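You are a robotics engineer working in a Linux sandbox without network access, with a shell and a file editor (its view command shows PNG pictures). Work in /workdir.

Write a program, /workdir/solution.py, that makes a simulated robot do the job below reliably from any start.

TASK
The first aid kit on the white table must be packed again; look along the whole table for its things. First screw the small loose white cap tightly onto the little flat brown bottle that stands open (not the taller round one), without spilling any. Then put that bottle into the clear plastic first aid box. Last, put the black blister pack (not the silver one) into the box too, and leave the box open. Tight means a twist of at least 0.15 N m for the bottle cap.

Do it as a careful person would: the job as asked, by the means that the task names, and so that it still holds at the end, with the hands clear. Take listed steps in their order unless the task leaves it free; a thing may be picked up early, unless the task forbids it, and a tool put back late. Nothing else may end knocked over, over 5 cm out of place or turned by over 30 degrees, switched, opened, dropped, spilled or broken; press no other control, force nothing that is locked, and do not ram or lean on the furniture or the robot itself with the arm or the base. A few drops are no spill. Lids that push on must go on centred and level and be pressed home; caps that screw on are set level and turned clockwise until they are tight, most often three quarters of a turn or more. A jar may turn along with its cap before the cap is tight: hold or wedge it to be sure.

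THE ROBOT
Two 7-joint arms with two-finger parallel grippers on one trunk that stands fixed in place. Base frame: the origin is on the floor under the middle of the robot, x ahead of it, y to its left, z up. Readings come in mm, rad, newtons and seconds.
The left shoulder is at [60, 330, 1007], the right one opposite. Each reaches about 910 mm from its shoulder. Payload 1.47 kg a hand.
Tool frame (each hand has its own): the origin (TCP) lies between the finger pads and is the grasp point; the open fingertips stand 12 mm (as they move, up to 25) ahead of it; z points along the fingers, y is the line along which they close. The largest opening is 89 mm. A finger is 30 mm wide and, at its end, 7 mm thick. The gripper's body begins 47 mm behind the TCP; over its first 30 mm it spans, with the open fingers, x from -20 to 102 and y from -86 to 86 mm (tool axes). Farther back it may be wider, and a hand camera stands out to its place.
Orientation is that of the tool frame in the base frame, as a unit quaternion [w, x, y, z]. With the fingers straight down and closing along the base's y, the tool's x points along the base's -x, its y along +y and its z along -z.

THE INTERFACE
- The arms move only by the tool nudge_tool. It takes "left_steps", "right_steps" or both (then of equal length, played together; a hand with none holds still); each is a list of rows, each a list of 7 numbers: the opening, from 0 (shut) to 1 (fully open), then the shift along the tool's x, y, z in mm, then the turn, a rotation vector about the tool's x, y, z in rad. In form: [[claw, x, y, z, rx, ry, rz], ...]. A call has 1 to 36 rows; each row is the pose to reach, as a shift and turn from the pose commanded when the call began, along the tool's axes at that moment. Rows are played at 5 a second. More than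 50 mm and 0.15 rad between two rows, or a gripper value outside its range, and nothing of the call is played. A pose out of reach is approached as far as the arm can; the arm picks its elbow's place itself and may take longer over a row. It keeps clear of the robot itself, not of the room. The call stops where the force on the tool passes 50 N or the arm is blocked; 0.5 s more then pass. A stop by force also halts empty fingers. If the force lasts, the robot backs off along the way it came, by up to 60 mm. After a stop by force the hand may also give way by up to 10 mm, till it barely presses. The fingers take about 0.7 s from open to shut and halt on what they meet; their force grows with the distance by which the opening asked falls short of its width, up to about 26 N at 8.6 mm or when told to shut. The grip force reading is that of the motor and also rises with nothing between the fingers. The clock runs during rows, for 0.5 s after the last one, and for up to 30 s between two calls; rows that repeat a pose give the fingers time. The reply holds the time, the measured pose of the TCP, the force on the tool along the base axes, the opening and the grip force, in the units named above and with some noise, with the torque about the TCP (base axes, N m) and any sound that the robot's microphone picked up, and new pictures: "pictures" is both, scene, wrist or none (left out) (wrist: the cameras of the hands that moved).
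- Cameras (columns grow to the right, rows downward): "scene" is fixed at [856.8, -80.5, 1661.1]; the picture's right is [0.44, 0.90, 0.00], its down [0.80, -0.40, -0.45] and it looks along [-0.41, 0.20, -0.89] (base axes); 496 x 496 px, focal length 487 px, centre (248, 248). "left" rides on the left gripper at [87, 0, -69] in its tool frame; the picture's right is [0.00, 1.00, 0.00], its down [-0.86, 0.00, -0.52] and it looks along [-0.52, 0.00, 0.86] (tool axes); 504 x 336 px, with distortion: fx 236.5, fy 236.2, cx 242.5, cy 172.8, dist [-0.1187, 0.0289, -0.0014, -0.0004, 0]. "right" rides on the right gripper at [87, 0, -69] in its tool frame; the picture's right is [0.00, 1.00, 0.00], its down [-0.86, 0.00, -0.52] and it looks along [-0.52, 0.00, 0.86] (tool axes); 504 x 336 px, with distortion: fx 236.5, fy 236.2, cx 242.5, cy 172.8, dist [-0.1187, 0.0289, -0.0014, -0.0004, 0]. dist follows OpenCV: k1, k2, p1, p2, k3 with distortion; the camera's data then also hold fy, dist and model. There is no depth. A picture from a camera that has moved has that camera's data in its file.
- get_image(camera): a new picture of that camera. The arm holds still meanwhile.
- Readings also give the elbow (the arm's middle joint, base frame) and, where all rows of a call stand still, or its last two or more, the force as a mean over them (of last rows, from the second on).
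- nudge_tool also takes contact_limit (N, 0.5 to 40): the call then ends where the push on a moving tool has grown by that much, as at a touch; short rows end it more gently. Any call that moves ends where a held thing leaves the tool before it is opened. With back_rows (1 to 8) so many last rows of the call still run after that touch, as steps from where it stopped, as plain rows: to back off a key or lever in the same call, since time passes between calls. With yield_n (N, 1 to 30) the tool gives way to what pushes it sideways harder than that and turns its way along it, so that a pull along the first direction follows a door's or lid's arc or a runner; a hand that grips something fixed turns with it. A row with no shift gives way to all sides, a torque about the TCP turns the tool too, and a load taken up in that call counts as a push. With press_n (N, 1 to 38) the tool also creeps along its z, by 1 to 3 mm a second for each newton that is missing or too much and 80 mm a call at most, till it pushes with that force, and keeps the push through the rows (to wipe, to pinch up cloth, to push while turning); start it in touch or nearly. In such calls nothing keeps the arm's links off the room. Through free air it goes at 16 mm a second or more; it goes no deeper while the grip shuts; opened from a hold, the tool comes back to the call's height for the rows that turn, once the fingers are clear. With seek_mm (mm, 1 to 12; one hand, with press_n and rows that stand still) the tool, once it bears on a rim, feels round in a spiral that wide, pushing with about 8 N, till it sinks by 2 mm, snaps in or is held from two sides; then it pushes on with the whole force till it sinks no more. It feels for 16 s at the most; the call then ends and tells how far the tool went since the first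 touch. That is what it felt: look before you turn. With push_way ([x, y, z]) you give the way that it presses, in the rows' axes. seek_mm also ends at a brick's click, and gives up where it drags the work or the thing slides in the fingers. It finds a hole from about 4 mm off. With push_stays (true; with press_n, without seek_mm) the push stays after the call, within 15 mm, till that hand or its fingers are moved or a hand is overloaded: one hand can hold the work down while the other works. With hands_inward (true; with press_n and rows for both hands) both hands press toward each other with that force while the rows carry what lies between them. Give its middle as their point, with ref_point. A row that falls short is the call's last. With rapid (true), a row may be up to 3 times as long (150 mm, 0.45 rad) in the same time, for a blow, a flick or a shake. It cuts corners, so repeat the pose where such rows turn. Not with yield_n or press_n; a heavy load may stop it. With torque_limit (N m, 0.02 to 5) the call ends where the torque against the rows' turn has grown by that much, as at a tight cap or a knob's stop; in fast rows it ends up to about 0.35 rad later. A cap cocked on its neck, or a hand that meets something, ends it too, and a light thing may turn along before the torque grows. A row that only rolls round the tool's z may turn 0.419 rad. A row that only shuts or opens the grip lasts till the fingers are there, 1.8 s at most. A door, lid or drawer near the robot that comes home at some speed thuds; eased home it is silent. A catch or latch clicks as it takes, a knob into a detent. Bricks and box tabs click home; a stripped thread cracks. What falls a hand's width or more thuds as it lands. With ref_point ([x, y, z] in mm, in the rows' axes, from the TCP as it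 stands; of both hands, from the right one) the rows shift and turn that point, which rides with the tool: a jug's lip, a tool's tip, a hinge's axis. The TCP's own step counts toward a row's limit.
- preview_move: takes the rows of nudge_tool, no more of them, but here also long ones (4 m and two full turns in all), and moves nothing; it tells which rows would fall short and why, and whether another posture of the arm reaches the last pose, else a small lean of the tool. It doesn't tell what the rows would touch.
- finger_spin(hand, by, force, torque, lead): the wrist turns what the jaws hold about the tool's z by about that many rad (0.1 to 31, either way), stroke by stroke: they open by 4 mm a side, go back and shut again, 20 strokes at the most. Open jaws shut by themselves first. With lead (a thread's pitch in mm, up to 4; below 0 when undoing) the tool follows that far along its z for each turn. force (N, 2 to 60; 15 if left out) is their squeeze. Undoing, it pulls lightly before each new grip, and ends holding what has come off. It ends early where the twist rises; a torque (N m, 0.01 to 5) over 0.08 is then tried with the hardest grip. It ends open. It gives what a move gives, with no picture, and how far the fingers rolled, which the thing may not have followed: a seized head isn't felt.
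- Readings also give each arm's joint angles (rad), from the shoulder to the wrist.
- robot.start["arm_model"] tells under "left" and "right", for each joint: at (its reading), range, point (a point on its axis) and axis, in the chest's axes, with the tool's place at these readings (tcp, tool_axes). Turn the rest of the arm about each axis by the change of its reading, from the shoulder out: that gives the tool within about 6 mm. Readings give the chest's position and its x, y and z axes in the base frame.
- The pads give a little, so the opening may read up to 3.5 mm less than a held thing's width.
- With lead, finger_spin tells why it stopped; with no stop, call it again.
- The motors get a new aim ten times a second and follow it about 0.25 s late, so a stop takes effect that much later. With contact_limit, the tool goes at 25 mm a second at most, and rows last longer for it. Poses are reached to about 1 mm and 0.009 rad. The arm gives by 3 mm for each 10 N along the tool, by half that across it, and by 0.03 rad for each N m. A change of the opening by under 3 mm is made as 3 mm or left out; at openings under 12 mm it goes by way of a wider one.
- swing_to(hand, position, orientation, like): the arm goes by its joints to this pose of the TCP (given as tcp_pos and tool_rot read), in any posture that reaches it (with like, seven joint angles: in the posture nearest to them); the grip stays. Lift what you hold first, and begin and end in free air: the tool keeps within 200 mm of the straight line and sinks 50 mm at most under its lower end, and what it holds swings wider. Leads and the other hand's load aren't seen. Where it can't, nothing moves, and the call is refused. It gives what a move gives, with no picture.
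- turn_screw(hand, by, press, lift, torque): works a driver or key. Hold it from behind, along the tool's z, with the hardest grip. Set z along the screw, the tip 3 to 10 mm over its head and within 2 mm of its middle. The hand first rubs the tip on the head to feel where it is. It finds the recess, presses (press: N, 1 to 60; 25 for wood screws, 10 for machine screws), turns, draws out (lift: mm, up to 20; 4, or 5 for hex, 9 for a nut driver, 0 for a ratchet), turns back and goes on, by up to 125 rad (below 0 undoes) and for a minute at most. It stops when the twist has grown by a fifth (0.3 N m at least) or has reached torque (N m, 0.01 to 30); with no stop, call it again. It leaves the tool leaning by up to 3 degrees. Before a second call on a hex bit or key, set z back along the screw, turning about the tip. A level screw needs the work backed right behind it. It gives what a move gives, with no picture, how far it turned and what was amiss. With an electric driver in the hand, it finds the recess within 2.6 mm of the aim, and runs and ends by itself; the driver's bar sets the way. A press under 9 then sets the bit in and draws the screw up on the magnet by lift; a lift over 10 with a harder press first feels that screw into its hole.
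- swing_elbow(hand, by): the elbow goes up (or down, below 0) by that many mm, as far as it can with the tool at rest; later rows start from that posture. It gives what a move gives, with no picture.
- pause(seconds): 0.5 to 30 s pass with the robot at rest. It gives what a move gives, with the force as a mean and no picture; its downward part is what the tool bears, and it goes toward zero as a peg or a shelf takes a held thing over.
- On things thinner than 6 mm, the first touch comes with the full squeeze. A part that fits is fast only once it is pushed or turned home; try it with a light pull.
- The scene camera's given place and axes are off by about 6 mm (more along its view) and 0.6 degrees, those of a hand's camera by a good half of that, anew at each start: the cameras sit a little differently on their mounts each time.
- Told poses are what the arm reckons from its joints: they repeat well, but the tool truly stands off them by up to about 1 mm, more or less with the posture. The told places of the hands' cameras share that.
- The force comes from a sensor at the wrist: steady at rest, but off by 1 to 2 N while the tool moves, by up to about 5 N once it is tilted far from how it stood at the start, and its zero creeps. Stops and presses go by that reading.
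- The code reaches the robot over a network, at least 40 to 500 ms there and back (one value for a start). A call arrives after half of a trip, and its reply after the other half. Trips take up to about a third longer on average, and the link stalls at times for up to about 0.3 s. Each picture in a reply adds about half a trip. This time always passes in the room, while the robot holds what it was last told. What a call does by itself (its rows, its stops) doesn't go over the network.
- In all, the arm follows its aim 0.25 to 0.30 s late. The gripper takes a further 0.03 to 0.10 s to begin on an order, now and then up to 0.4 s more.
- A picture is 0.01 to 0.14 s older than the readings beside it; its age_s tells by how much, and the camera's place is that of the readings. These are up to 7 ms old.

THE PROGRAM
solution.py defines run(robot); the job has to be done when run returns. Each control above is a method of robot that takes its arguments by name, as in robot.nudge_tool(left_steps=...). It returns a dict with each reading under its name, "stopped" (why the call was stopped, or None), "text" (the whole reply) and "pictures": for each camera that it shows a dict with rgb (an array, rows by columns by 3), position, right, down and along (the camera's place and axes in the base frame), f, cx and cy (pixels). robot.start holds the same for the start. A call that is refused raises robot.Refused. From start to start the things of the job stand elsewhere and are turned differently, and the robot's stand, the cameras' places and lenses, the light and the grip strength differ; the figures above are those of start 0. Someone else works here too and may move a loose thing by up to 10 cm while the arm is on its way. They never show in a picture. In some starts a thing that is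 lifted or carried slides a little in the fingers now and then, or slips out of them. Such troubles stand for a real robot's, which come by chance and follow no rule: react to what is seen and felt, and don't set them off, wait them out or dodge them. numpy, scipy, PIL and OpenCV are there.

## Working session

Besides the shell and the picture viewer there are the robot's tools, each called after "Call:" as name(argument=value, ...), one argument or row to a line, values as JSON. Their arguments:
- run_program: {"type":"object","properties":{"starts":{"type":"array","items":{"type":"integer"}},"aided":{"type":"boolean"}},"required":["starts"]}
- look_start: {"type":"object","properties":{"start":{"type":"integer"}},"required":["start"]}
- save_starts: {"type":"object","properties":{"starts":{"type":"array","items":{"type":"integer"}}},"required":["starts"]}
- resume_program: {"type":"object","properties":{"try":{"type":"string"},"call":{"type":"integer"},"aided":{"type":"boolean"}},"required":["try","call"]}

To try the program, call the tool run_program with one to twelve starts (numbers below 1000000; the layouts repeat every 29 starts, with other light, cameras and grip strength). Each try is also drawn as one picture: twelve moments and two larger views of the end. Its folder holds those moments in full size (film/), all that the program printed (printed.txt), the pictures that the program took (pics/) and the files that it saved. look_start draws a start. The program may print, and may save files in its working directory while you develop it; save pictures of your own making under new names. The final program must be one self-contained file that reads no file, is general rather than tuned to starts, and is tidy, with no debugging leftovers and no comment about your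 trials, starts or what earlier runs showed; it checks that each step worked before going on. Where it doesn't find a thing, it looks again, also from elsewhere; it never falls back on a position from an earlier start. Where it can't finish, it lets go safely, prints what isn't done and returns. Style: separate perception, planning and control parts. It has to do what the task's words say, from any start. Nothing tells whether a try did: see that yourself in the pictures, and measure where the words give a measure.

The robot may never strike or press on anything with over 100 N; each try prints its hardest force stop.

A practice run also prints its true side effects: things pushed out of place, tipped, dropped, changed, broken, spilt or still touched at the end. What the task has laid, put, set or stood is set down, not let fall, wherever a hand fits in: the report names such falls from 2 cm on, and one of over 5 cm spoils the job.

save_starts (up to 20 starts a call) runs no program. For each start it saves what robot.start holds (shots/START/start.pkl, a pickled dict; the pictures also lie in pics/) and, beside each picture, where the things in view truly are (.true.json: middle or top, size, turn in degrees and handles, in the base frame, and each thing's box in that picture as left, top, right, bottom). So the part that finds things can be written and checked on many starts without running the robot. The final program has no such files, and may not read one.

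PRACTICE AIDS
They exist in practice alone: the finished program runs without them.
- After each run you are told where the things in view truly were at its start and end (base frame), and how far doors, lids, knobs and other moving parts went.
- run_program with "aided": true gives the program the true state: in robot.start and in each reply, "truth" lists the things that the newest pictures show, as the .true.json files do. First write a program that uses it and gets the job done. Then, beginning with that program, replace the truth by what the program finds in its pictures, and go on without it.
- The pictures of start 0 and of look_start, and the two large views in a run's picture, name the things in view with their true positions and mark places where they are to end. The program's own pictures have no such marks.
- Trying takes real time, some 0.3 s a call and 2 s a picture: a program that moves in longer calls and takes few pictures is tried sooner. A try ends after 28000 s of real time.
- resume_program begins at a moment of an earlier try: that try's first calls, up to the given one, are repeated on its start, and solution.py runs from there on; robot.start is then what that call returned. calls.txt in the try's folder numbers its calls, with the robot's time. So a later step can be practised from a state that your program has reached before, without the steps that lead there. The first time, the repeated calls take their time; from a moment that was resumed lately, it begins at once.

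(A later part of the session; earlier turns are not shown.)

```bash
cd /workdir/dev; sed -n 1,330p src/c_planning.py
```

```text
# ======================================================================================================
# Planning
# ======================================================================================================

def hand_corners(opening):
    low, high = hand_blocks(opening)
    return np.array([(x, side * b[1], z) for a, b in zip(low, high)
                     for x, side, z in product((a[0], b[0]), (-1, 1), (a[2], b[2]))])


def hand_gaps(pose, opening, cloud, most=30.0):
    """Each obstacle point's distance from the gripper, capped at `most`."""
    local = (cloud - pose.position) @ pose.axes
    local[:, 1] = np.abs(local[:, 1])
    gaps = np.full(len(cloud), float(most))
    for low, high in zip(*hand_blocks(opening)):
        outside = np.maximum(np.maximum(low - local, local - high), 0)
        gaps = np.minimum(gaps, np.sqrt(np.einsum("ij,ij->i", outside, outside)))
    return gaps


def clearance(pose, opening, cloud, most=30.0):
    near = np.linalg.norm(cloud - pose.point((20, 0, -100)), axis=1) < 190 + most
    return float(hand_gaps(pose, opening, cloud[near], most).min(initial=most))


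def column(place, local, top, bottom=0.0):
    return np.vstack([place.points(local, h) for h in np.linspace(bottom, top, int((top - bottom) / 14) + 2)])


def solid(kind, place):
    """A thing's surface as obstacle points."""
    if kind == "bottle":
        return np.vstack([column(place, outline(BOTTLE_HALF), BOTTLE_SHOULDER),
                          column(place, ring(CAP_RADIUS, 10), BOTTLE_HEIGHT + 4, BOTTLE_SHOULDER)])
    if kind == "cap":
        return column(place, ring(CAP_RADIUS, 10), CAP_HEIGHT)
    if kind == "pack":
        return place.points(outline(PACK_HALF), PACK_HEIGHT)
    walls = [place.points(outline(half), height) for half, height in
             zip(np.linspace(FLOOR_HALF, MOUTH_HALF, 5), np.linspace(FLOOR_HEIGHT, RIM_HEIGHT, 5))]
    return np.vstack(walls + [column(place, outline(RIM_HALF), RIM_HEIGHT, RIM_HEIGHT - 8),
                              place.points(outline(LID_HALF), LID_HEIGHT)])


@dataclass
class World:
    """What is known of the table."""
    places: dict = field(default_factory=dict)
    seen_at: list = field(default_factory=list)                                # spots known to be table
    clutter: np.ndarray = field(default_factory=lambda: np.zeros((0, 2)))      # spots where other things lie
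    contents: np.ndarray = field(default_factory=lambda: np.zeros((0, 2)))     # taken spots of the box's floor
    edge: Place = None                                                         # the table's front edge, facing inward
    capped: bool = False                                                       # whether the cap sits on the bottle

    def note(self, kind, place):
        self.places[kind] = place
        self.seen_at += list(place.points(outline(LID_HALF, 300))[:, :2]) if kind == "box" else [place.xy]

    def obstacles(self, *ignored):
        clouds = [solid(kind, place) for kind, place in self.places.items() if kind not in ignored]
        return np.vstack(clouds + [column(Place(np.zeros(2)), self.contents, FLOOR_HEIGHT + 40, FLOOR_HEIGHT + 12)])

    def clutter_cloud(self):
        return column(Place(np.zeros(2)), self.clutter, 42.0, 14.0)

    def footprints(self, *ignored):
        """A search tree over everything that takes up room on the table."""
        return cKDTree(np.vstack([self.obstacles(*ignored)[:, :2], self.clutter]))

    def beyond(self, xy):
        """How far a spot lies outside the part of the table that is known to be there, from the things on it."""
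        return float(np.max(np.r_[0, np.min(self.seen_at, axis=0) - xy, xy - np.max(self.seen_at, axis=0)]))

    def in_box(self, xy):
        return bool(np.all(np.abs(self.places["box"].local(xy)) < MOUTH_HALF))

    def leftmost(self):
        return max((xy[1] for xy in self.seen_at), default=0.0)

    def side_limit(self):
        """How far left the arm may go: the wall is some way beyond anything that lies on the table."""
        return max(FREE_Y, self.leftmost() + 80)


class Arm:
    """An arm's kinematics, and the postures that the robot's own controller will pass through."""
    LINK_RADII = np.array([0, 0, 75, 100, 70, 70, 55])

    def __init__(self, start, side):
        model, chest, frame = start["arm_model"][side], start["chest position"], np.array(start["chest axes"])
        self.side, self.sign = side, (1 if side == "left" else -1)
        self.zero, self.limits = np.array(model["at"]), np.array(model["range"])
        self.pivots = np.array(model["point"]) @ frame + chest
        self.spins = np.array(model["axis"]) @ frame
        self.spins /= np.linalg.norm(self.spins, axis=1, keepdims=True)
        self.tcp, self.tool = np.array(model["tcp"]) @ frame + chest, (np.array(model["tool_axes"]) @ frame).T
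        self.base = self.pivots[0, :2]

    def azimuth(self, xy):
        return float(np.arctan2(*(xy[:2] - self.base)[::-1]))

    def forward(self, joints):
        """The TCP, the tool's axes, and each joint's pivot and axis."""
        rotation, shift, pivots, spins = np.eye(3), np.zeros(3), [], []
        for pivot, spin, angle in zip(self.pivots, self.spins, joints - self.zero):
            pivots.append(rotation @ pivot + shift)
            spins.append(rotation @ spin)
            rotation = rotation @ cv2.Rodrigues(spin * angle)[0]
            shift = pivots[-1] - rotation @ pivot
        return rotation @ self.tcp + shift, rotation @ self.tool, np.array(pivots), np.array(spins)

    def solve(self, joints, pose, free=(0, 1, 2, 3, 4, 5, 6), rounds=6):
        """The least joint motion that brings the tool to a pose; None if it does not get there."""
        joints, free = np.array(joints, float), list(free)
        for _ in range(rounds):
            tcp, axes, pivots, spins = self.forward(joints)
            error = np.r_[pose.position - tcp, 300 * cv2.Rodrigues(pose.axes @ axes.T)[0].ravel()]
            if np.linalg.norm(error) < 1.0:
                return joints
            jacobian = np.r_[np.cross(spins, tcp - pivots).T, 300 * spins.T][:, free]
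            change = jacobian.T @ np.linalg.solve(jacobian @ jacobian.T + 30 * np.eye(6), error)
            joints[free] += change * min(1.0, 0.3 / np.abs(change).max())
        return None

    def posture(self, pose):
        """The plain elbow-up posture for a pose."""
        azimuth = self.azimuth(pose.position)
        seed = [-self.sign * azimuth, 0.3, 0, 1.8, 0, 1.0, self.sign * (pose.yaw - azimuth)]
        return self.solve(seed, pose, free=(0, 1, 3, 4, 5, 6), rounds=40)

    def at_ease(self, joints, side_limit):
        """Away from the joints' stops, from a straight elbow or wrist (where the elbow swings out) and the wall."""
        if joints is None or np.any(joints < self.limits[:, 0] + 0.12) or np.any(joints > self.limits[:, 1] - 0.12):
            return False
        reach_left = (self.forward(joints)[2][:, 1] + self.LINK_RADII).max()
        return joints[3] > 0.66 and joints[5] > 0.27 and reach_left < side_limit

    def follow(self, joints, route, side_limit):
        """The posture after going through a route's poses in straight lines; None if it is awkward anywhere."""
        for start, end in zip(route, route[1:]):
            for pose in start.towards(end, 40, 0.2):
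                joints = self.solve(joints, pose)
                if not self.at_ease(joints, side_limit):
                    return None
        return joints

    def entry(self, pose):
        """The pose high up and well within reach from which the hand comes down to a pose."""
        out = pose.position[:2] - self.base
        xy = self.base + out * np.clip(np.linalg.norm(out), 440, 580) / np.linalg.norm(out)
        return pose._replace(position=np.array([xy[0], min(xy[1], FREE_Y - 200), SWING_Z]))

    def can_do(self, route, side_limit, opening):
        """Whether the arm can swing to a route's entry and then follow the route."""
        route = [self.entry(route[0])] + route
        corners = hand_corners(opening)
        if any(pose.point(corners)[:, 1].max() > side_limit for pose in route):
            return False
        joints = self.posture(route[0])
        return self.at_ease(joints, side_limit) and self.follow(joints, route, side_limit) is not None


class Grip(NamedTuple):
    """A way of taking a thing from above."""
    kind: str
    opening: float          # on the way down
    width: float            # on the thing
    closing: tuple          # openings to ask for, one after another, until the grip is firm
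    tip_height: float       # of the fingers' lowest corner over the thing's foot
    top: float              # of the thing
    tilts: tuple            # degrees, the best first
    turns: tuple            # of the hand against the thing, in degrees
    ahead: float = 0.0      # of the thing's middle from the fingers' middle

    def pose(self, place, yaw, tilt):
        """Leaning pads take a thing that lies between them near their lower corner."""
        back = 0.0 if self.ahead else 8.0 * np.sign(tilt)
        height = self.tip_height + (FINGER_HALF - back) * np.sin(tilt)
        return Pose(np.zeros(3), yaw, tilt).with_point_at(
            (-back, 0, fingertip(self.width)), at_height(place.xy - self.ahead * heading(yaw), place.z + height))


ANY_TURN = tuple(range(0, 360, 15))
# A thing may slide in the fingers, so each is taken deep between the pads wherever there is room for that.
FACE_GRIP = Grip("bottle", 54, 2 * BOTTLE_HALF[1], (24, 19), 34, BOTTLE_HEIGHT + 4, (0, 12, 22, 30), (0, 180))
SIDE_GRIP = FACE_GRIP._replace(opening=76, width=2 * BOTTLE_HALF[0], closing=(47, 42), turns=(90, 270))
BODY_GRIPS = (FACE_GRIP, FACE_GRIP._replace(tip_height=44), SIDE_GRIP, SIDE_GRIP._replace(tip_height=44))
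CAP_GRIP = Grip("cap", 48, 2 * CAP_RADIUS, (0,), 2, CAP_HEIGHT, (0, 12, 22), ANY_TURN)
# The pack is too flat for that as it lies. It is slid part way over the table's edge, where the fingers reach below it.
DRAG_GRIP = Grip("pack", 24, 24, (), PACK_HEIGHT, PACK_HEIGHT, (0, 12, 22), ANY_TURN)
PACK_INSET = 7.5            # of the overhanging pack's middle from the edge
DRAG_LAG = 1.5              # the pack stays this far behind the fingertips that slide it
PACK_GRIP = Grip("pack", FULL_OPENING, sum(PACK_HALF), (60, 55, 50), -16, PACK_HEIGHT, (0, 5, 8, 12), (0,),
                 ahead=PACK_INSET + FINGER_HALF + 2.5)

PERIOD = {"bottle": np.pi, "pack": np.pi / 2, "box": np.pi, "cap": 1e-6}     # turns after which a thing looks alike
LOW_LIFT = 5.0
SLIDE_ROOM = 24.0           # left under a carried thing where it passes over something
HOLD_YAWS = rad([116, 108, 88])     # the sides from which the left hand may hold the bottle
STROKE = rad(80)            # how far the right hand can turn the cap and keep clear of the left


def over(pose, opening, height=CLEAR_Z):
    """The pose straight above, with the hand's lowest point at a given height."""
    return pose.raised(height - pose.point(hand_corners(opening))[:, 2].min())


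def along(poses, step=15.0):
    return [pose for start, end in zip(poses, poses[1:]) for pose in start.towards(end, step, step / 80)]


class Plan(NamedTuple):
    """How a hand takes a thing and where it goes with it."""
    side: str
    grip: Grip
    place: Place            # of the thing
    grasp: Pose
    lift: float = 0.0
    onward: tuple = ()      # poses after the lift; at the last one the thing stands at its goal
    goal: Place = None

    def approach(self):
        """The poses from which the hand looks on its way in: well clear, and just short of the thing."""
        return [over(self.grasp, self.grip.opening),
                over(self.grasp, self.grip.opening, self.place.z + self.grip.top + 9)]

    def route(self):
        route = [*self.approach(), self.grasp, self.grasp.raised(self.lift), *self.onward]
        return route + [over(route[-1], self.grip.opening)] if self.goal else route

    def refuge(self):
        """A pose in which the thing can be set down again on bare table."""
        return self.grasp

    def adjusted(self, place):
        """The same plan for a slightly different place of the thing; None if that differs too much."""
        turn = wrap(place.yaw - self.place.yaw, PERIOD[self.grip.kind])
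        if distance(place.xy, self.place.xy) > 12 or abs(turn) > rad(12):
            return None
        xy = place.xy + turned(self.grasp.position[:2] - self.place.xy, turn)
        grasp = Pose(np.r_[xy, self.grasp.position[2]], self.grasp.yaw + turn, self.grasp.tilt)
        return self._replace(place=self.place._replace(xy=place.xy, yaw=self.place.yaw + turn), grasp=grasp)


class HoldPlan(Plan):
    """The left hand's hold on the bottle: from the side and leaning, to leave the neck free for the right hand."""

    @classmethod
    def at(cls, place):
        position = at_height(place.xy + 25 * heading(place.yaw), place.z + 51)
        return cls("left", FACE_GRIP._replace(closing=(0,)), place, Pose(position, place.yaw, rad(-45)))

    def approach(self):
        """The first look is from high up, since the bottle's distance is hard to judge from the side."""
        return [self.grasp.shifted(height * UP - back * self.grasp.axes[:, 2]) for back, height in ((85, 95), (50, 0))]

    def cap_pose(self, height, xy=None):
        """The right hand's pose at the start of a stroke, with the foot of its cap at a height over the table."""
        place = Place(self.place.xy if xy is None else xy, z=TABLE_Z + height)
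        return CAP_GRIP.pose(place, self.grasp.yaw - np.pi + STROKE / 2, 0.0)


class EdgePlan(Plan):
    """The grasp on the pack's overhanging end; the fingers keep their distance from the table's edge."""

    def refuge(self):
        return self.onward[0].raised(-LOW_LIFT)

    def adjusted(self, place):
        inward, aside = Place(self.place.xy, self.grasp.yaw).local(place.xy)
        if not overhangs(inward + PACK_INSET, place.yaw - self.grasp.yaw) or abs(aside) > 12:
            return None
        shift = turned((0, aside), self.grasp.yaw)
        return self._replace(place=self.place._replace(xy=self.place.xy + shift),
                             grasp=self.grasp.shifted(np.r_[shift, 0]))


def overhangs(inset, turn, spare=0.0):
    """Whether the pack lies far and square enough over the table's edge to be taken (mm and degrees to spare)."""
    return inset < PACK_INSET + 6 - spare and abs(wrap(turn, PERIOD["pack"])) < rad(9 - spare)


class Berth(NamedTuple):
    """A place for the pack in the box, with the hand's pose there and the room round both."""
    goal: Place
    release: Pose
    room: float = 0.0

    def gaps(self, cloud):
        """Each obstacle point's distance from the opened hand or from the pack's way down."""
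        beside = np.maximum(np.abs(self.goal.local(cloud)) - max(PACK_HALF), 0)
        return np.minimum(hand_gaps(self.release, PACK_GRIP.width + 10, cloud), np.linalg.norm(beside, axis=1))


def first(items):
    return next(filter(None, items), None)


class Planner:
    """Chooses grasps, places and routes that the arms can follow without touching anything."""

    def __init__(self, arms, world):
        self.arms, self.world = arms, world

    # ---- for any thing ----

    def _arm_can(self, side, route, opening=FULL_OPENING):
        return self.arms[side].can_do(route, self.world.side_limit(), opening)

    def _rooms(self, plan, poses):
        """The room round the hand and the thing that it holds, at each of some poses."""
        kind = plan.grip.kind
        others = np.vstack([self.world.obstacles(kind), self.world.clutter_cloud()])
        tree, load = cKDTree(others), (solid(kind, plan.place) - plan.grasp.position) @ plan.grasp.axes
        return (min(clearance(pose, plan.grip.width, others), tree.query(pose.point(load))[0].min()) for pose in poses)

    def _doable(self, plan):
        way = along([plan.grasp.raised(plan.lift), *plan.onward[:-1]]) if plan.goal else []
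        return (all(room > 4 for room in self._rooms(plan, way))
                and self._arm_can(plan.side, plan.route(), plan.grip.opening))

    def _best(self, rated, most=150):
        """The cheapest of (cost, plan) pairs that can be carried out."""
        return next((plan for _, plan in sorted(rated, key=lambda pair: pair[0])[:most] if self._doable(plan)), None)

    def _within_reach(self, side, pose):
        return distance(pose.point((0, 0, -300))[:2], self.arms[side].base) < 745

    def _grasps(self, grip, sides, place=None, also=np.zeros((0, 3))):
```

```bash
cd /workdir/dev; sed -n 330,600p src/c_planning.py
```

```text
    def _grasps(self, grip, sides, place=None, also=np.zeros((0, 3))):
        """(cost, plan) for each way of taking a thing that touches nothing else."""
        place, rated = place or self.world.places[grip.kind], []
        obstacles, clutter = np.vstack([self.world.obstacles(grip.kind), also]), self.world.clutter_cloud()
        for side, (rank, tilt), turn in product(sides, enumerate(grip.tilts), grip.turns):
            azimuth = self.arms[side].azimuth(place.xy)
            twist = wrap(place.yaw + rad(turn) - azimuth)
            grasp = grip.pose(place, azimuth + twist, rad(tilt))
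            room = clearance(grasp, grip.opening, obstacles)
            if room > 5 and self._within_reach(side, grasp):
                cost = (8 * rank + 3 * abs(twist) + distance(place.xy, self.arms[side].base) / 20
                        - min(room, 20) - 3 * clearance(grasp, grip.opening, clutter, 10))
                rated.append((cost, Plan(side, grip, place, grasp)))
        return rated

    def _free_spots(self, near, room, kind):
        """Spots of bare table with this much room round them, the nearest first."""
        spots = np.array(list(product(np.arange(-300, 301, 15), repeat=2))) + near
        spots = spots[self.world.footprints(kind).query(spots)[0] > room]
        return sorted((spot for spot in spots if self.world.beyond(spot) < 45),
                      key=lambda spot: distance(spot, near) + self.world.beyond(spot))

    def _low_ways(self, kind, goal):
        """Ways over bare table to a goal, as their corners: from roomy ones to narrow ones."""
        start, taken = self.world.places[kind].xy, self.world.footprints(kind)

        def free(a, b, room):
            spots = np.linspace(a, b, 40)
            leaving = taken.query(start)[0] - 2 + np.linalg.norm(spots - start, axis=1) / 4
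            return np.all(taken.query(spots)[0] >= np.minimum(np.minimum(room, leaving), taken.query(goal)[0] - 2))

        for room in (55, 80, 40):
            if free(start, goal, room):
                yield []
            else:
                corners = [spot for spot in self._free_spots((start + goal) / 2, room, kind)
                           if free(start, spot, room) and free(spot, goal, room)]
                if corners:
                    yield [min(corners, key=lambda spot: distance(start, spot) + distance(spot, goal))]

    def _releases(self, grasps, goal, least_room=3):
        """(cost, plan, pose) for each pose in which a grasp sets its thing down, as it stood, at a goal."""
        obstacles = self.world.obstacles(grasps[0][1].grip.kind) if grasps else None
        for cost, plan in grasps:
            grip, period = plan.grip, PERIOD[plan.grip.kind]
            least = wrap(goal.yaw - plan.place.yaw, period)
            for turn in (least, least - np.copysign(period, least)):
                release = grip.pose(goal, plan.grasp.yaw + turn, plan.grasp.tilt)
                room = clearance(release, grip.width + 10, obstacles) if self._within_reach(plan.side, release) else 0
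                if room > least_room:
                    yield cost + 4 * abs(turn) - min(room, 15), plan._replace(goal=goal), release

    def _low_carry(self, grasps, goal, lift):
        """Move a thing just over the table, turning it on the way or at the goal."""
        for corners in self._low_ways(grasps[0][1].grip.kind, goal.xy) if grasps else ():
            rated = []
            for (cost, plan, release), late in product(self._releases(grasps, goal), (False, True)):
                yaw = plan.grasp.yaw if late else (plan.grasp.yaw + release.yaw) / 2
                way = [plan.grip.pose(goal._replace(xy=xy), yaw, release.tilt) for xy in corners + late * [goal.xy]]
                onward = (*(pose.raised(lift) for pose in [*way, release]), release)
                rated.append((cost + late, plan._replace(lift=lift, onward=onward)))
            plan = self._best(rated)
            if plan:
                return plan
        return None

    def _high_carry(self, plan, low, release, height):
        """Stay low for as long as the table is bare, then rise by a height, go across and come down."""
        way = along([low, release.raised(low.position[2] - release.position[2])])
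        roomy = list(takewhile(lambda pair: pair[1] > 29, zip(way, self._rooms(plan, way))))
        foot = roomy[-1][0] if roomy else low
        top = foot.raised(height)
        return plan._replace(onward=(low, foot, top, release.raised(top.position[2] - release.position[2]), release))

    def _over_the_rim(self, grasps, goal, least_room=3):
        return self._best([(cost, self._high_carry(plan._replace(lift=LOW_LIFT), plan.grasp.raised(LOW_LIFT), release,
                                                   RIM_HEIGHT + SLIDE_ROOM - LOW_LIFT))
                           for cost, plan, release in self._releases(grasps, goal, least_room)])

    def shift(self, grips, goal):
        """Move a thing across the table: just over it where the way is free, else over what lies between."""
        return (first(self._low_carry(self._grasps(grip, self.arms), goal, LOW_LIFT) for grip in grips)
                or first(self._over_the_rim(self._grasps(grip, self.arms), goal) for grip in grips))

    def nearer_spot(self, kind, side, hold=None):
        """A roomy spot where a thing is within easy reach of a hand, also while the other one holds the bottle."""
        base, place = self.arms[side].base, self.world.places[kind]
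        spots = self._free_spots(base + (place.xy - base) * min(1, 560 / distance(place.xy, base)), 90, kind)
        return first(Place(spot, place.yaw) for spot in spots
                     if distance(spot, place.xy) > 30 and (hold is None or self.beside(hold, spot)))

    # ---- for the capping ----

    def hold_at(self, place, least_room=10):
        """The left hand's hold on the bottle at a place, if both hands can work on it there."""
        turn = wrap(place.yaw - HOLD_YAWS.mean(), PERIOD["bottle"])
        hold = HoldPlan.at(place._replace(yaw=HOLD_YAWS.mean() + turn))
        others = np.vstack([self.world.obstacles("bottle"), self.world.clutter_cloud()])
        seat = hold.cap_pose(BOTTLE_HEIGHT - CAP_SEAT_DEPTH)
        way = along(hold.route(), 30)[::-1]
        if (abs(turn) < rad(24) and all(clearance(pose, hold.grip.opening, others) > least_room for pose in way)
                and self._arm_can("left", hold.route())
                and self._arm_can("right", [seat.raised(48), seat, seat._replace(yaw=seat.yaw - STROKE)])):
            return hold
        return None

    def beside(self, hold, xy, spare=15.0):
        """Whether the right hand can come down at a spot, clear of the left hand on the bottle and of its wrist."""
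        entry, wrist = self.arms["right"].entry(Pose(at_height(xy, 0), 0.0)).position, hold.grasp.point((0, 0, -247))
        return (distance(xy, hold.place.xy) > 60 + 3 * spare
                and min(distance(xy, wrist[:2]), distance(entry[:2], wrist[:2])) > 220 + spare)

    def station(self):
        """A place where the bottle can be capped even if it stands a little askew; beside the cap if possible."""
        between_hands = (self.arms["left"].base + self.arms["right"].base) / 2 + (510, -20)
        places = [Place(spot, yaw) for spot in self._free_spots(between_hands, 60, "bottle")[:300] for yaw in HOLD_YAWS]
        if "cap" in self.world.places:
            places.sort(key=lambda place: not self.beside(HoldPlan.at(place), self.world.places["cap"].xy))
        return first(place for place in places
                     if all(self.hold_at(place._replace(yaw=place.yaw + turn), 13) for turn in rad([-4, 4])))

    def fetch_cap(self, hold):
        """The right hand takes the cap, upright, and brings it over the held bottle."""
        if not self.beside(hold, self.world.places["cap"].xy, spare=0.0):
            return None
        holder = hold.grasp.point(np.vstack([hand_corners(hold.grip.width), at_height(ring(45), -70)]))
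        lift = BOTTLE_HEIGHT + 35
        above = hold.cap_pose(lift)
        return self._best([(cost + 6 * abs(plan.grasp.yaw - above.yaw), plan._replace(lift=lift, onward=(above,)))
                           for cost, plan in self._grasps(CAP_GRIP._replace(tilts=(0,)), ["right"], also=holder)])

    # ---- for the box ----

    def box_lookouts(self, tilt):
        """Two poses from which the left hand's camera looks down into the box."""
        xy = self.world.places["box"].xy
        routes = ([Pose(at_height(xy + (-70, middle + aside), TABLE_Z + height), 0.0, tilt) for aside in (40, -40)]
                  for height in (170, 220, 270) for middle in (0, -40))
        return first(route for route in routes if self._arm_can("left", route))

    def _in_box(self, *ignored):
        obstacles = self.world.obstacles(*ignored)
        return obstacles[np.all(np.abs(self.world.places["box"].local(obstacles)) < LID_HALF, axis=1)]

    def _floor_places(self, half, turns, obstacles):
        """(room, place) for each place on the box's floor where a thing fits, square with the walls."""
        box, taken = self.world.places["box"], cKDTree(obstacles[:, :2])
        footprint = np.array(list(product(*(np.linspace(-h, h, 9) for h in half))))
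        spots = box.points(list(product(*(np.arange(-h + 20, h - 19, 3) for h in FLOOR_HALF))))[:, :2]
        places = [Place(xy, wrap(box.yaw, np.pi) + rad(turn), box.z + FLOOR_HEIGHT) for xy in spots for turn in turns]
        rooms = [taken.query(place.points(footprint)[:, :2])[0].min() for place in places]
        return [(room, place) for room, place in zip(rooms, places) if room > 3]

    def berths(self):
        """The pack's berths, the roomiest first. The fingertips come to stand on the box's floor."""
        obstacles, berths = self._in_box("pack"), []
        for _, goal in self._floor_places((max(PACK_HALF),) * 2, (0, 90, -90), obstacles):
            for tilt in PACK_GRIP.tilts:
                berth = Berth(goal, PACK_GRIP._replace(tip_height=0).pose(goal, goal.yaw, rad(tilt)))
                if distance(berth.release.point((0, 0, -300))[:2], self.arms["left"].base) < 704:
                    berths.append(berth._replace(room=berth.gaps(obstacles).min() - tilt / 5))
                    break
        return sorted((berth for berth in berths if berth.room > 1), key=lambda berth: -berth.room)

    def stow_bottle(self):
        """The left hand stands the bottle in the box, where it leaves room for the pack."""
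        places = self._floor_places(BOTTLE_HALF, (0, 90), self._in_box("bottle"))
        if not places:
            return None
        rooms, goals = map(list, zip(*places))
        clouds = np.array([solid("bottle", goal) for goal in goals])
        spared = np.zeros(len(goals))
        for berth in self.berths()[:200]:
            unsure = np.flatnonzero((spared < min(berth.room, 12))
                                    & (np.linalg.norm(clouds.mean(axis=1)[:, :2] - berth.goal.xy, axis=1) > 55))
            gaps = berth.gaps(clouds[unsure].reshape(-1, 3)).reshape(len(unsure), clouds.shape[1]).min(axis=1)
            spared[unsure] = np.maximum(spared[unsure], np.minimum(gaps, berth.room))
        grasps = [self._grasps(grip, ["left"]) for grip in BODY_GRIPS]
        inside = self.world.in_box(self.world.places["bottle"].xy)
        order = np.argsort(-np.minimum(spared, rooms) - spared / 10)
        for least in (7, 5, 3, 1.5):
            for options in grasps:
                fitting = (goals[k] for k in order if min(spared[k], rooms[k]) > least
                           and first(self._releases(options, goals[k], least)))
                plan = first(self._low_carry(options, goal, LOW_LIFT) if inside
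                             else self._over_the_rim(options, goal, least) for goal in islice(fitting, 6))
                if plan:
                    return plan
        return None

    # ---- for the pack ----

    def _edge_spots(self, inset=PACK_INSET):
        """Places along the table's edge, the nearest to the pack first."""
        edge = self.world.edge
        aside = edge.local(self.world.places["pack"].xy)[1]
        for shift in sorted(range(-450, 101, 15), key=abs):
            place = Place(edge.points((inset, aside + shift))[:2], edge.yaw)
            if place.xy[1] < min(self.world.side_limit() - 105, self.world.leftmost() + 10):
                yield place

    def edge_touch(self):
        """Poses in which the left hand's fingers, hanging in front of the table, go to meet its edge."""
        things = np.vstack([self.world.obstacles(), self.world.clutter_cloud()])
        for spot in self._edge_spots():
            grasp = PACK_GRIP._replace(width=DRAG_GRIP.width).pose(spot, spot.yaw, 0.0)
            way = [grasp.shifted(np.r_[inward * heading(spot.yaw), 0]) for inward in (-12, 14)]
            if (clearance(way[1], DRAG_GRIP.width, things) > 10
                    and self._arm_can("left", [over(way[0], DRAG_GRIP.width), *way], DRAG_GRIP.width)):
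                return way
        return None

    def _edge_grasp(self, spot, tilt=0.0):
        grasp = PACK_GRIP.pose(spot, spot.yaw, tilt)
        lift = LOW_LIFT - PACK_GRIP.tip_height
        inboard = grasp.shifted(np.r_[55 * heading(spot.yaw), lift])
        plan = EdgePlan("left", PACK_GRIP, spot, grasp, lift, (inboard,))
        roomy = min(self._rooms(plan, [grasp, inboard])) > 8
        return plan if roomy and self._arm_can("left", plan.route()) else None

    def _drag(self, spot):
        """Slide the pack to a place under the fingertips, which press on the half that stays over the table."""
        start = self.world.places["pack"]
        turn = wrap(spot.yaw - start.yaw, PERIOD["pack"])
        press = start._replace(xy=start.xy + 8 * heading(spot.yaw - turn))
        goal = Place(spot.points((8 - DRAG_LAG, 0))[:2], start.yaw + turn)
        grasps = [(cost, plan._replace(place=press)) for cost, plan in self._grasps(DRAG_GRIP, ["left"], press)]
        plan = self._low_carry(grasps, goal, 0.0)
        if plan and abs(plan.onward[-1].yaw - plan.grasp.yaw - turn) < 0.01:
            return plan._replace(place=start, goal=spot)
        return None

    def _drag_goals(self):
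        """Places at the table's edge where the left hand can take the pack; then roomy places on the way there."""
        start, edge = self.world.places["pack"], self.world.edge
        spots = (spot for spot in self._edge_spots()
                 if all(self._edge_grasp(spot._replace(xy=spot.points((0, aside))[:2])) for aside in (-8, 8)))
        for spot in islice(spots, 4):
            inward, aside = spot.local(start.xy)
            along_edge = abs(aside) > (60 if inward > 22 else 5)        # such a way ends well inside the edge
            yield spot._replace(xy=spot.points((35 * along_edge, 0))[:2])
        inset, yaw = edge.local(start.xy)[0], edge.yaw + wrap(start.yaw - edge.yaw, PERIOD["pack"])
        spots = self._free_spots(start.xy - inset / 2 * heading(edge.yaw), 75, "pack")
        yield from islice((Place(spot, yaw) for spot in spots if 60 < edge.local(spot)[0] < inset - 40), 6)

    def drag_pack(self):
        return first(self._drag(spot) for spot in self._drag_goals())

    def pack_overhangs(self, spare=0.0, tilt=0.0):
        """The grasp on the pack, if it lies ready for that."""
        pack, edge = self.world.places["pack"], self.world.edge
        inset, aside = edge.local(pack.xy)
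        if not overhangs(inset, pack.yaw - edge.yaw, spare):
            return None
        return self._edge_grasp(Place(edge.points((PACK_INSET, aside))[:2], edge.yaw), tilt)

    def stow_pack(self):
        """The left hand takes the overhanging pack, carries it over the rim and the bottle, and lays it in the box."""
        berths, height = self.berths()[:40], FLOOR_HEIGHT + FACE_GRIP.top + 12 - LOW_LIFT
        # As far as it can, the hand leans at the grasp as it will at the release, so that the pack stays level.
        plans = {tilt: first(self.pack_overhangs(tilt=part * tilt) for part in (1, 0.5, 0))
                 for tilt in {berth.release.tilt for berth in berths}}
        return self._best([(-room, self._high_carry(plan._replace(goal=goal), plan.onward[0], release, height))
                           for goal, release, room in berths if (plan := plans[release.tilt])])
```

```bash
cd /workdir/dev; cat src/e_task.py; cat src/z_dev.py
```

```text
# ======================================================================================================
# The job
# ======================================================================================================

NAMES = {"bottle": "flat brown bottle", "cap": "white cap", "pack": "black blister pack", "box": "first aid box"}
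TIGHT_TWIST = 0.15
AIMED_TWIST = 0.23
MOST_ATTEMPTS = 5

# The part of the room where the table's things may lie, and the spots over it from which the hands look for them.
TABLE_AREA = (np.array([260.0, -900.0]), np.array([1000.0, 540.0]))
LOOKOUTS = ([("left", (700, 200, 1000)), ("left", (560, 250, 1000)), ("left", (450, 280, 1000)),
             ("right", (700, -160, 1000)), ("right", (560, -200, 1000)), ("right", (450, -130, 1000))],
            [("left", (640, 300, 1060)), ("left", (520, 60, 1060)), ("left", (410, 90, 1000)),
             ("left", (440, 350, 1060)), ("right", (620, -30, 1060)), ("right", (680, -450, 1100)),
             ("right", (500, -520, 1100)), ("right", (440, -330, 1060))])
LOOK_TILT = rad(25)         # the hand's camera then looks straight down


class Job:
    def __init__(self, robot):
        self.link = Link(robot)
        arms = {side: Arm(robot.start, side) for side in ("left", "right")}
        self.hands = {side: Hand(self.link, arm) for side, arm in arms.items()}
        self.left, self.right = self.hands["left"], self.hands["right"]
        self.world = World()
        self.planner = Planner(arms, self.world)
        self.eyes = Eyes(self.link)
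        self.holding = {}           # by side: the plan under which a thing is carried; None if it is only held
        self.edge_felt = False

    # ---- looking ----

    def find(self, kind, views, area, near=None):
        finder = FINDERS["capped bottle" if kind == "bottle" and self.world.capped else kind]
        return finder(views, area._replace(edge=self.world.edge), near)

    def locate(self, kind, views, area, near=None):
        place = self.find(kind, views, area, near)
        if place:
            self.world.note(kind, place)
        return place

    def survey(self, *kinds):
        """Find things anywhere on the table or in the box, looking from more places until all are found."""
        views, wanted = [], list(kinds)
        for lookouts in LOOKOUTS:
            for side, group in groupby(lookouts, key=lambda lookout: lookout[0]):
                hand = self.hands[side]
                hand.withdraw()
                for _, position in group:
                    hand.swing(Pose(np.array(position, float), 0.0, LOOK_TILT))
                    if hand.opening < FULL_OPENING:
                        hand.set_fingers(FULL_OPENING)
                    views.append(self.eyes.view(hand))
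                hand.park()
            wanted = [kind for kind in wanted if not self.locate_anywhere(kind, views)]
            if not wanted:
                if not self.edge_felt:
                    self.world.edge = table_edge(views, self.world.seen_at) or self.world.edge
                return views
        raise Setback("the " + " and the ".join(NAMES[kind] for kind in wanted) + " could not be found")

    def locate_anywhere(self, kind, views):
        box = None if kind == "box" else self.world.places.get("box")
        if kind == "cap" and "bottle" in self.world.places:
            self.world.capped = wears_cap(views, self.world.places["bottle"])
            if self.world.capped:
                self.world.places.pop("cap", None)
                return True
        return bool(self.locate(kind, views, Area(*TABLE_AREA, box))
                    or box and kind != "cap" and self.locate(kind, views, Area.round(box.xy, 120, box, inside=True)))

    def surroundings(self, place, radius):
        return Area.round(place.xy, radius, self.world.places["box"], self.world.in_box(place.xy))

    def look_again(self, hand, kind):
        """Find a thing near its last known place in a new picture of a hand's camera."""
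        last = self.world.places[kind]
        return self.locate(kind, [self.eyes.view(hand)], self.surroundings(last, 130), last)

    def still_there(self, hand, kind):
        """Whether a close look shows a thing where it was measured from farther off."""
        known = self.world.places[kind]
        seen = self.find(kind, [self.eyes.view(hand)], self.surroundings(known, 60), known)
        return (seen is not None and distance(seen.xy, known.xy) < 8
                and abs(wrap(seen.yaw - known.yaw, PERIOD[kind])) < rad(12))

    def look_round(self):
        views = self.survey("box", "bottle", "cap", "pack")
        if self.world.edge is None:
            raise Setback("the table's edge could not be found")
        known = [solid(kind, place) for kind, place in self.world.places.items()]
        self.world.clutter = table_clutter(views, Area(*TABLE_AREA), self.world.edge, known)

    def inspect_box(self, *kinds):
        """Measure the box and map what lies in it; tells which of some things are among that."""
        self.right.park()
        poses = self.planner.box_lookouts(LOOK_TILT)
        if poses is None:
            raise Setback("the box is out of reach")
        self.left.travel(poses[0], FULL_OPENING)
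        views = [self.eyes.view(self.left)]
        self.left.move(poses[1])
        views.append(self.eyes.view(self.left))
        box = self.locate("box", views, Area.round(self.world.places["box"].xy, 130))
        if box is None:
            raise Setback("the box is not where it was")
        inside = {kind for kind in kinds if self.locate(kind, views, Area.round(box.xy, 120, box, inside=True))}
        self.world.contents = box_contents(views, box, [solid(kind, self.world.places[kind]) for kind in inside])
        return inside

    def feel_edge(self):
        """Feel exactly how far away the table's edge is."""
        hand, way = self.left, self.planner.edge_touch()
        if way is None:
            raise Setback("the table's edge is out of reach")
        hand.travel(over(way[0], DRAG_GRIP.width), DRAG_GRIP.width)
        hand.move(over(way[0], hand.opening, TABLE_Z + 12))
        hand.move(way[0], step=3, contact_limit=3)
        touched = hand.try_move(way[1], step=1.0, contact_limit=2.5)
        touch = hand.pose.point((FINGER_HALF - 0.5, 0, 0))[:2]
        hand.move(way[0])
        if not touched:
            raise Setback("the table's edge is not where it was seen")
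        self.world.edge, self.edge_felt = self.world.edge._replace(xy=touch), True

    # ---- taking and putting ----

    def reach(self, make_plan):
        """Bring the fingers over a thing, looking on the way; a thing that has moved is planned for anew."""
        for _ in range(4):
            plan = make_plan()
            if plan is None:
                return None
            hand, kind = self.hands[plan.side], plan.grip.kind
            for other in self.hands.values():
                if other is not hand and other.side not in self.holding:
                    other.park()
            hand.travel(plan.approach()[0], plan.grip.opening)
            for last_look in (False, True):
                hand.way_out = []
                plan = self.look_and_adjust(hand, plan)
                if plan is None:
                    break
                hand.way_out = plan.approach()[::-1]
                hand.move(plan.approach()[1], step=20)
                if last_look or self.still_there(hand, kind):
                    return plan
                hand.move(plan.approach()[0], step=20)
        raise Setback(f"the {NAMES[kind]} does not stay in place")

    def look_and_adjust(self, hand, plan):
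        """The plan for the thing's place as it is seen now; None if a new plan is needed."""
        kind = plan.grip.kind
        place = self.look_again(hand, kind)
        if place:
            return plan.adjusted(place)
        hand.withdraw()
        if not self.look_again(hand, kind):
            raise Setback(f"the {NAMES[kind]} is not where it was")
        return None

    def close_on(self, plan):
        if not self.hands[plan.side].grasp(plan.grasp, plan.grip):
            raise Setback(f"the fingers did not close on the {NAMES[plan.grip.kind]}")
        self.holding[plan.side] = None

    def carry(self, plan, poses, step):
        hand = self.hands[plan.side]
        self.holding[plan.side], hand.way_out = plan, []
        for pose in poses:
            if distance(pose.position, hand.pose.position) + 100 * abs(pose.yaw - hand.pose.yaw) < 2.5:
                continue
            if not hand.carry(pose, plan.grip, step):
                del self.holding[plan.side]
                raise Setback(f"the {NAMES[plan.grip.kind]} slipped out of the fingers")

    def transfer(self, make_plan, step=15.0):
        """Take a thing and set it down at its goal; tells whether there was a way to."""
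        plan = self.reach(make_plan)
        if plan is None:
            return False
        hand = self.hands[plan.side]
        self.close_on(plan)
        self.carry(plan, [plan.grasp.raised(plan.lift), *plan.onward[:-1]], step)
        hand.set_down(plan.onward[-1])
        del self.holding[plan.side]
        self.world.note(plan.grip.kind, plan.goal)
        hand.move(over(hand.pose, hand.width), step=15)
        return True

    def bring_nearer(self, grips, side, hold=None):
        goal = self.planner.nearer_spot(grips[0].kind, side, hold)
        if goal is None or not self.transfer(lambda: self.planner.shift(grips, goal), step=11):
            raise Setback(f"there is no room to take the {NAMES[grips[0].kind]}")

    # ---- capping the bottle ----

    def hold_bottle(self):
        """Stand the bottle where both hands can work on it, and hold it there with the left hand."""
        for _ in range(4):
            hold = self.reach(lambda: self.planner.hold_at(self.world.places["bottle"]))
            if hold:
                self.close_on(hold)
                return hold
            goal = self.planner.station()
            if goal is None or not self.transfer(lambda: self.planner.shift(BODY_GRIPS, goal), step=11):
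                raise Setback("there is no way to bring the bottle between the hands")
        raise Setback("the bottle does not stay between the hands")

    def seat_cap(self, plan, hold):
        """Set the held cap on the neck; gives the hand's pose with the cap sunk over it."""
        hand, rim = self.right, plan.grasp.position[2] + BOTTLE_HEIGHT
        for radius in (4, 6, 8):
            self.carry(plan, [hold.cap_pose(BOTTLE_HEIGHT + 35)], 20)
            neck = find_neck(self.eyes.view(hand), hold.place)
            if neck is None:
                raise Setback("the bottle's mouth is not to be seen")
            above = hold.cap_pose(BOTTLE_HEIGHT + 10, neck)
            hand.move(above, step=5, contact_limit=4)
            hand.feel_down(24)
            touch = hand.pose.position[2]
            if touch > rim - CAP_SEAT_DEPTH + 2:
                hand.seek(radius)
            height = hand.pose.position[2]
            sunk = touch - height > CAP_SEAT_DEPTH - 2 or abs(rim - CAP_SEAT_DEPTH - height) < 2
            if sunk and abs(rim - CAP_SEAT_DEPTH - height) < 7 and hand.holds(CAP_GRIP.width):
                return above._replace(position=hand.pose.position)
            hand.move(hand.pose.raised(12), step=4)
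        raise Setback("the cap did not go onto the neck")

    def put_cap_on(self, hold):
        plan = self.reach(lambda: self.planner.fetch_cap(hold))
        if plan is None:
            self.let_go()
            self.bring_nearer([CAP_GRIP], "right", hold)
            raise Setback("the cap had to be moved within reach")
        self.close_on(plan)
        self.carry(plan, [plan.grasp.raised(plan.lift)], 20)
        seat = self.seat_cap(plan, hold)
        self.holding["right"], self.world.capped = None, True
        self.world.note("bottle", hold.place._replace(xy=seat.position[:2]))
        del self.world.places["cap"]
        return seat

    def take_cap_on_neck(self, hold):
        """Take hold of a cap that sits on the neck already."""
        seat = hold.cap_pose(BOTTLE_HEIGHT - CAP_SEAT_DEPTH)
        self.right.travel(seat.raised(45), CAP_GRIP.opening)
        self.close_on(Plan("right", CAP_GRIP, hold.place, seat))
        return seat

    def screw_cap(self, seat):
        """Turn the seated cap clockwise, stroke by stroke, until the wrist feels that it is tight."""
        hand, done, best, slack = self.right, 0.0, 0.0, self.right.twist

        def pose(turn):
            return seat._replace(yaw=seat.yaw - turn).raised(-THREAD_PITCH * (done + turn) / (2 * np.pi))

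        def turn():
            return seat.yaw - hand.pose.yaw

        for stroke in range(12):
            if stroke:
                hand.set_fingers(CAP_GRIP.width + 11)
                hand.move(pose(0))
                slack = hand.twist
                hand.set_fingers(0, pose(0))
                if not hand.holds(CAP_GRIP.width) or not self.left.holds(FACE_GRIP.width):
                    raise Setback("the cap or the bottle is no longer in the fingers")
            if best < 0.06:
                hand.try_move(pose(STROKE), torque_limit=0.08)
            while best < AIMED_TWIST and turn() < STROKE - rad(3):
                hand.try_move(pose(turn() + rad(4)))
                best = max(best, hand.twist - slack)
            done += turn()
            if best >= AIMED_TWIST or (best > TIGHT_TWIST + 0.03 and turn() > rad(60)):
                break
        return best, done

    def cap_bottle(self):
        hold = self.hold_bottle()
        seat = self.take_cap_on_neck(hold) if self.world.capped else self.put_cap_on(hold)
        twist, angle = self.screw_cap(seat)
        if twist < TIGHT_TWIST:
            raise Setback("the cap does not get tight")
        print(f"The cap is tight: {twist:.2f} N m after {np.degrees(angle):.0f} degrees.")

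    # ---- packing ----

    def stow_bottle(self):
        if self.inspect_box("bottle") and self.planner.berths():
            return
        if not self.transfer(self.planner.stow_bottle):
            self.bring_nearer(BODY_GRIPS, "left")
            raise Setback("the bottle had to be moved within reach")
        if not self.inspect_box("bottle"):
            raise Setback("the bottle is not to be seen in the box")

    def slide_pack_to_edge(self):
        for _ in range(6):
            if self.planner.pack_overhangs(spare=2.0):
                return
            plan = self.reach(self.planner.drag_pack)
            if plan is None:
                break
            hand = self.hands[plan.side]
            hand.way_out = []
            hand.drag(plan.onward[:-1])
            hand.move(over(hand.pose, hand.width), step=20)
            self.world.note("pack", plan.goal)
            if not self.look_again(hand, "pack"):
                raise Setback("the pack did not come along")
        raise Setback("there is no way to slide the pack to the table's edge")

    def stow_pack(self):
        for _ in range(3):
            if self.world.in_box(self.world.places["pack"].xy):
                break
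            if not self.edge_felt:
                self.feel_edge()
            self.slide_pack_to_edge()
            self.inspect_box("bottle")
            self.transfer(self.planner.stow_pack)
        if self.inspect_box("bottle", "pack") != {"bottle", "pack"}:
            raise Setback("the bottle and the pack are not both to be seen in the box")

    # ---- the whole ----

    def put_back(self, hand, plan):
        """Set a carried thing down on bare table: a bottle that is just over it at once, else where it came from."""
        release = plan.refuge()
        height = hand.pose.position[2] - release.position[2]
        if plan.grip.kind == "bottle" and abs(height) < 2 * LOW_LIFT and not self.world.in_box(hand.pose.position):
            release = hand.pose.raised(-height)
        else:
            safe = max(height, RIM_HEIGHT + SLIDE_ROOM)
            for pose in (hand.pose.raised(safe - height), release.raised(safe)):
                hand.carry(pose, plan.grip, 15)
        hand.set_down(release)

    def let_go(self):
        """Put down whatever is carried, open both hands and take them away."""
        for hand in (self.right, self.left):
            plan = self.holding.pop(hand.side, None)
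            if plan and hand.holds(plan.grip.width):
                self.put_back(hand, plan)
            elif over(hand.pose, hand.width).position[2] > hand.pose.position[2] + 5:
                hand.set_fingers(hand.width + (10 if self.world.in_box(hand.pose.position) else 22))
            hand.park()

    def persist(self, step, *kinds):
        """Do a step; after a setback let go, look for its things anew and do it again. Tells whether it got done."""
        for attempt in range(1, MOST_ATTEMPTS + 1):
            try:
                self.let_go()
                if attempt > 1 and kinds:
                    self.survey("box", *kinds)
                step()
                return True
            except (Setback, ValueError, cv2.error) as setback:     # the latter two: a picture that cannot be fitted
                print(f"Attempt {attempt}: {setback}.")
        return False

    def run(self):
        steps = [("find the things on the table", self.look_round),
                 ("screw the cap onto the bottle", self.cap_bottle, "bottle", "cap"),
                 ("put the bottle into the box", self.stow_bottle, "bottle"),
                 ("put the black blister pack into the box", self.stow_pack, "pack")]
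        while steps and self.persist(*steps[0][1:]):
            steps.pop(0)
        if not self.persist(lambda: None):
            steps.append(("take the hands away",))
        print("Not done: " + "; ".join(step[0] for step in steps) + "." if steps else "The kit is packed.")


def run(robot):
    Job(robot).run()


# ---------------- development overlay ----------------
import pickle, time, traceback
LOG=[]; SHOTS=[]; T0=time.time()
def _f(x): return np.round(np.array(x,float),1).tolist()
_call=Link.call
def call(self,control,**a):
    import sys
    st=[]; f=sys._getframe(1)
    while f:
        if f.f_code.co_name not in('_play','try_move','run','call','<module>','_run') and f.f_code.co_filename==call.__code__.co_filename: st.append(f.f_code.co_name)
        f=f.f_back
    tag='/'.join(st[::-1]); r=_call(self,control,**a); R=self.readings
    if r.get('truth') is not None:
        self.truth=r['truth']
    if control=='get_image':
        c=a['camera']; SHOTS.append(dict(tag=tag,cam=c,pic=r['pictures'][c],truth=r.get('truth'),n=len(LOG)+1,
            **{k:R.get(c+'_'+k) for k in('tcp_pos','tool_rot','gripper_width')})); LOG.append(f"{len(LOG)+1} {tag} pic {c}")
    else:
        h=a.get('hand') or ('left' if 'left_steps' in a else 'right'); g=lambda k:R[h+'_'+k]
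        A=Rotation.from_quat(np.roll(g('tool_rot'),-1)).as_matrix()
        LOG.append(f"{len(LOG)+1} {R['t']} {h[0]} {tag} {g('tcp_pos')} y{np.degrees(np.arctan2(A[0,1],-A[1,1])):.0f} t{np.degrees(np.arctan2(A[2,0],-A[2,2])):.0f} F{g('force')} Tz{g('torque')[2]} w{g('gripper_width')}/{g('gripper_force')} q{_f(g('joint angles'))} e{g('elbow')[1]:.0f} {(r['stopped'] or '')[22:95]} {[l for l in r['text'].splitlines() if 'sound' in l or 'heard' in l] or ''}".replace(', ',','))
    return r
Link.call=call
def note(*a): LOG.append(f"   # "+' '.join(str(x) for x in a)) if False else NOTES.append((len(LOG),' '.join(str(x) for x in a)))
NOTES=[]
TN={'bottle':'antiseptic bottle','cap':'bottle cap','pack':'blister pack','box':'first aid box'}
def _true(link,kind):
    for t in getattr(link,'truth',None) or []:
        if t['name']==TN[kind] and 'centre' in t and (kind!='pack' or t['centre'][1]>-150): return t
_locate=Job.find
def locate(self,kind,views,area,near=None):
    t0=time.process_time(); p=_locate(self,kind,views,area,near); t=_true(self.link,kind)
    e=''
    if p and t: e='ERR '+str(_f([*(p.xy-t['centre'][:2]),np.degrees(wrap(p.yaw-rad(t['yaw']),np.pi if kind!='cap' else 1e-6))]))
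    elif t: e='TRUE '+str(t['centre'])
    note('locate',kind,'in'*area.inside,p and _f([*p.xy,np.degrees(p.yaw)]),e,'%.1fs'%(time.process_time()-t0)); return p
Job.find=locate
_neck=find_neck
def find_neck(view,bottle):
    p=_neck(view,bottle); note('neck',None if p is None else _f(p),'bottle',_f(bottle.xy)); return p
_edge=table_edge
def table_edge(*a):
    p=_edge(*a); note('edge',p and _f([*p.xy,np.degrees(p.yaw)])); return p
_print=print
def print(*a): note('PRINT',*a); _print(*a)
_run=run
def run(robot):
    try: _run(robot)
    except Exception as e:
        print('FAILED',repr(e)[:200]); note(traceback.format_exc())
    finally:
        out=[]
        for i,l in enumerate(['start']+LOG):
            out.append(l); out+=['    # '+t for n,t in NOTES if n==i]
        open('log.txt','w').write('\n'.join(out)+'\n')
        pickle.dump(dict(shots=SHOTS,start={k:v for k,v in robot.start.items()}),open('shots.pkl','wb'))
```

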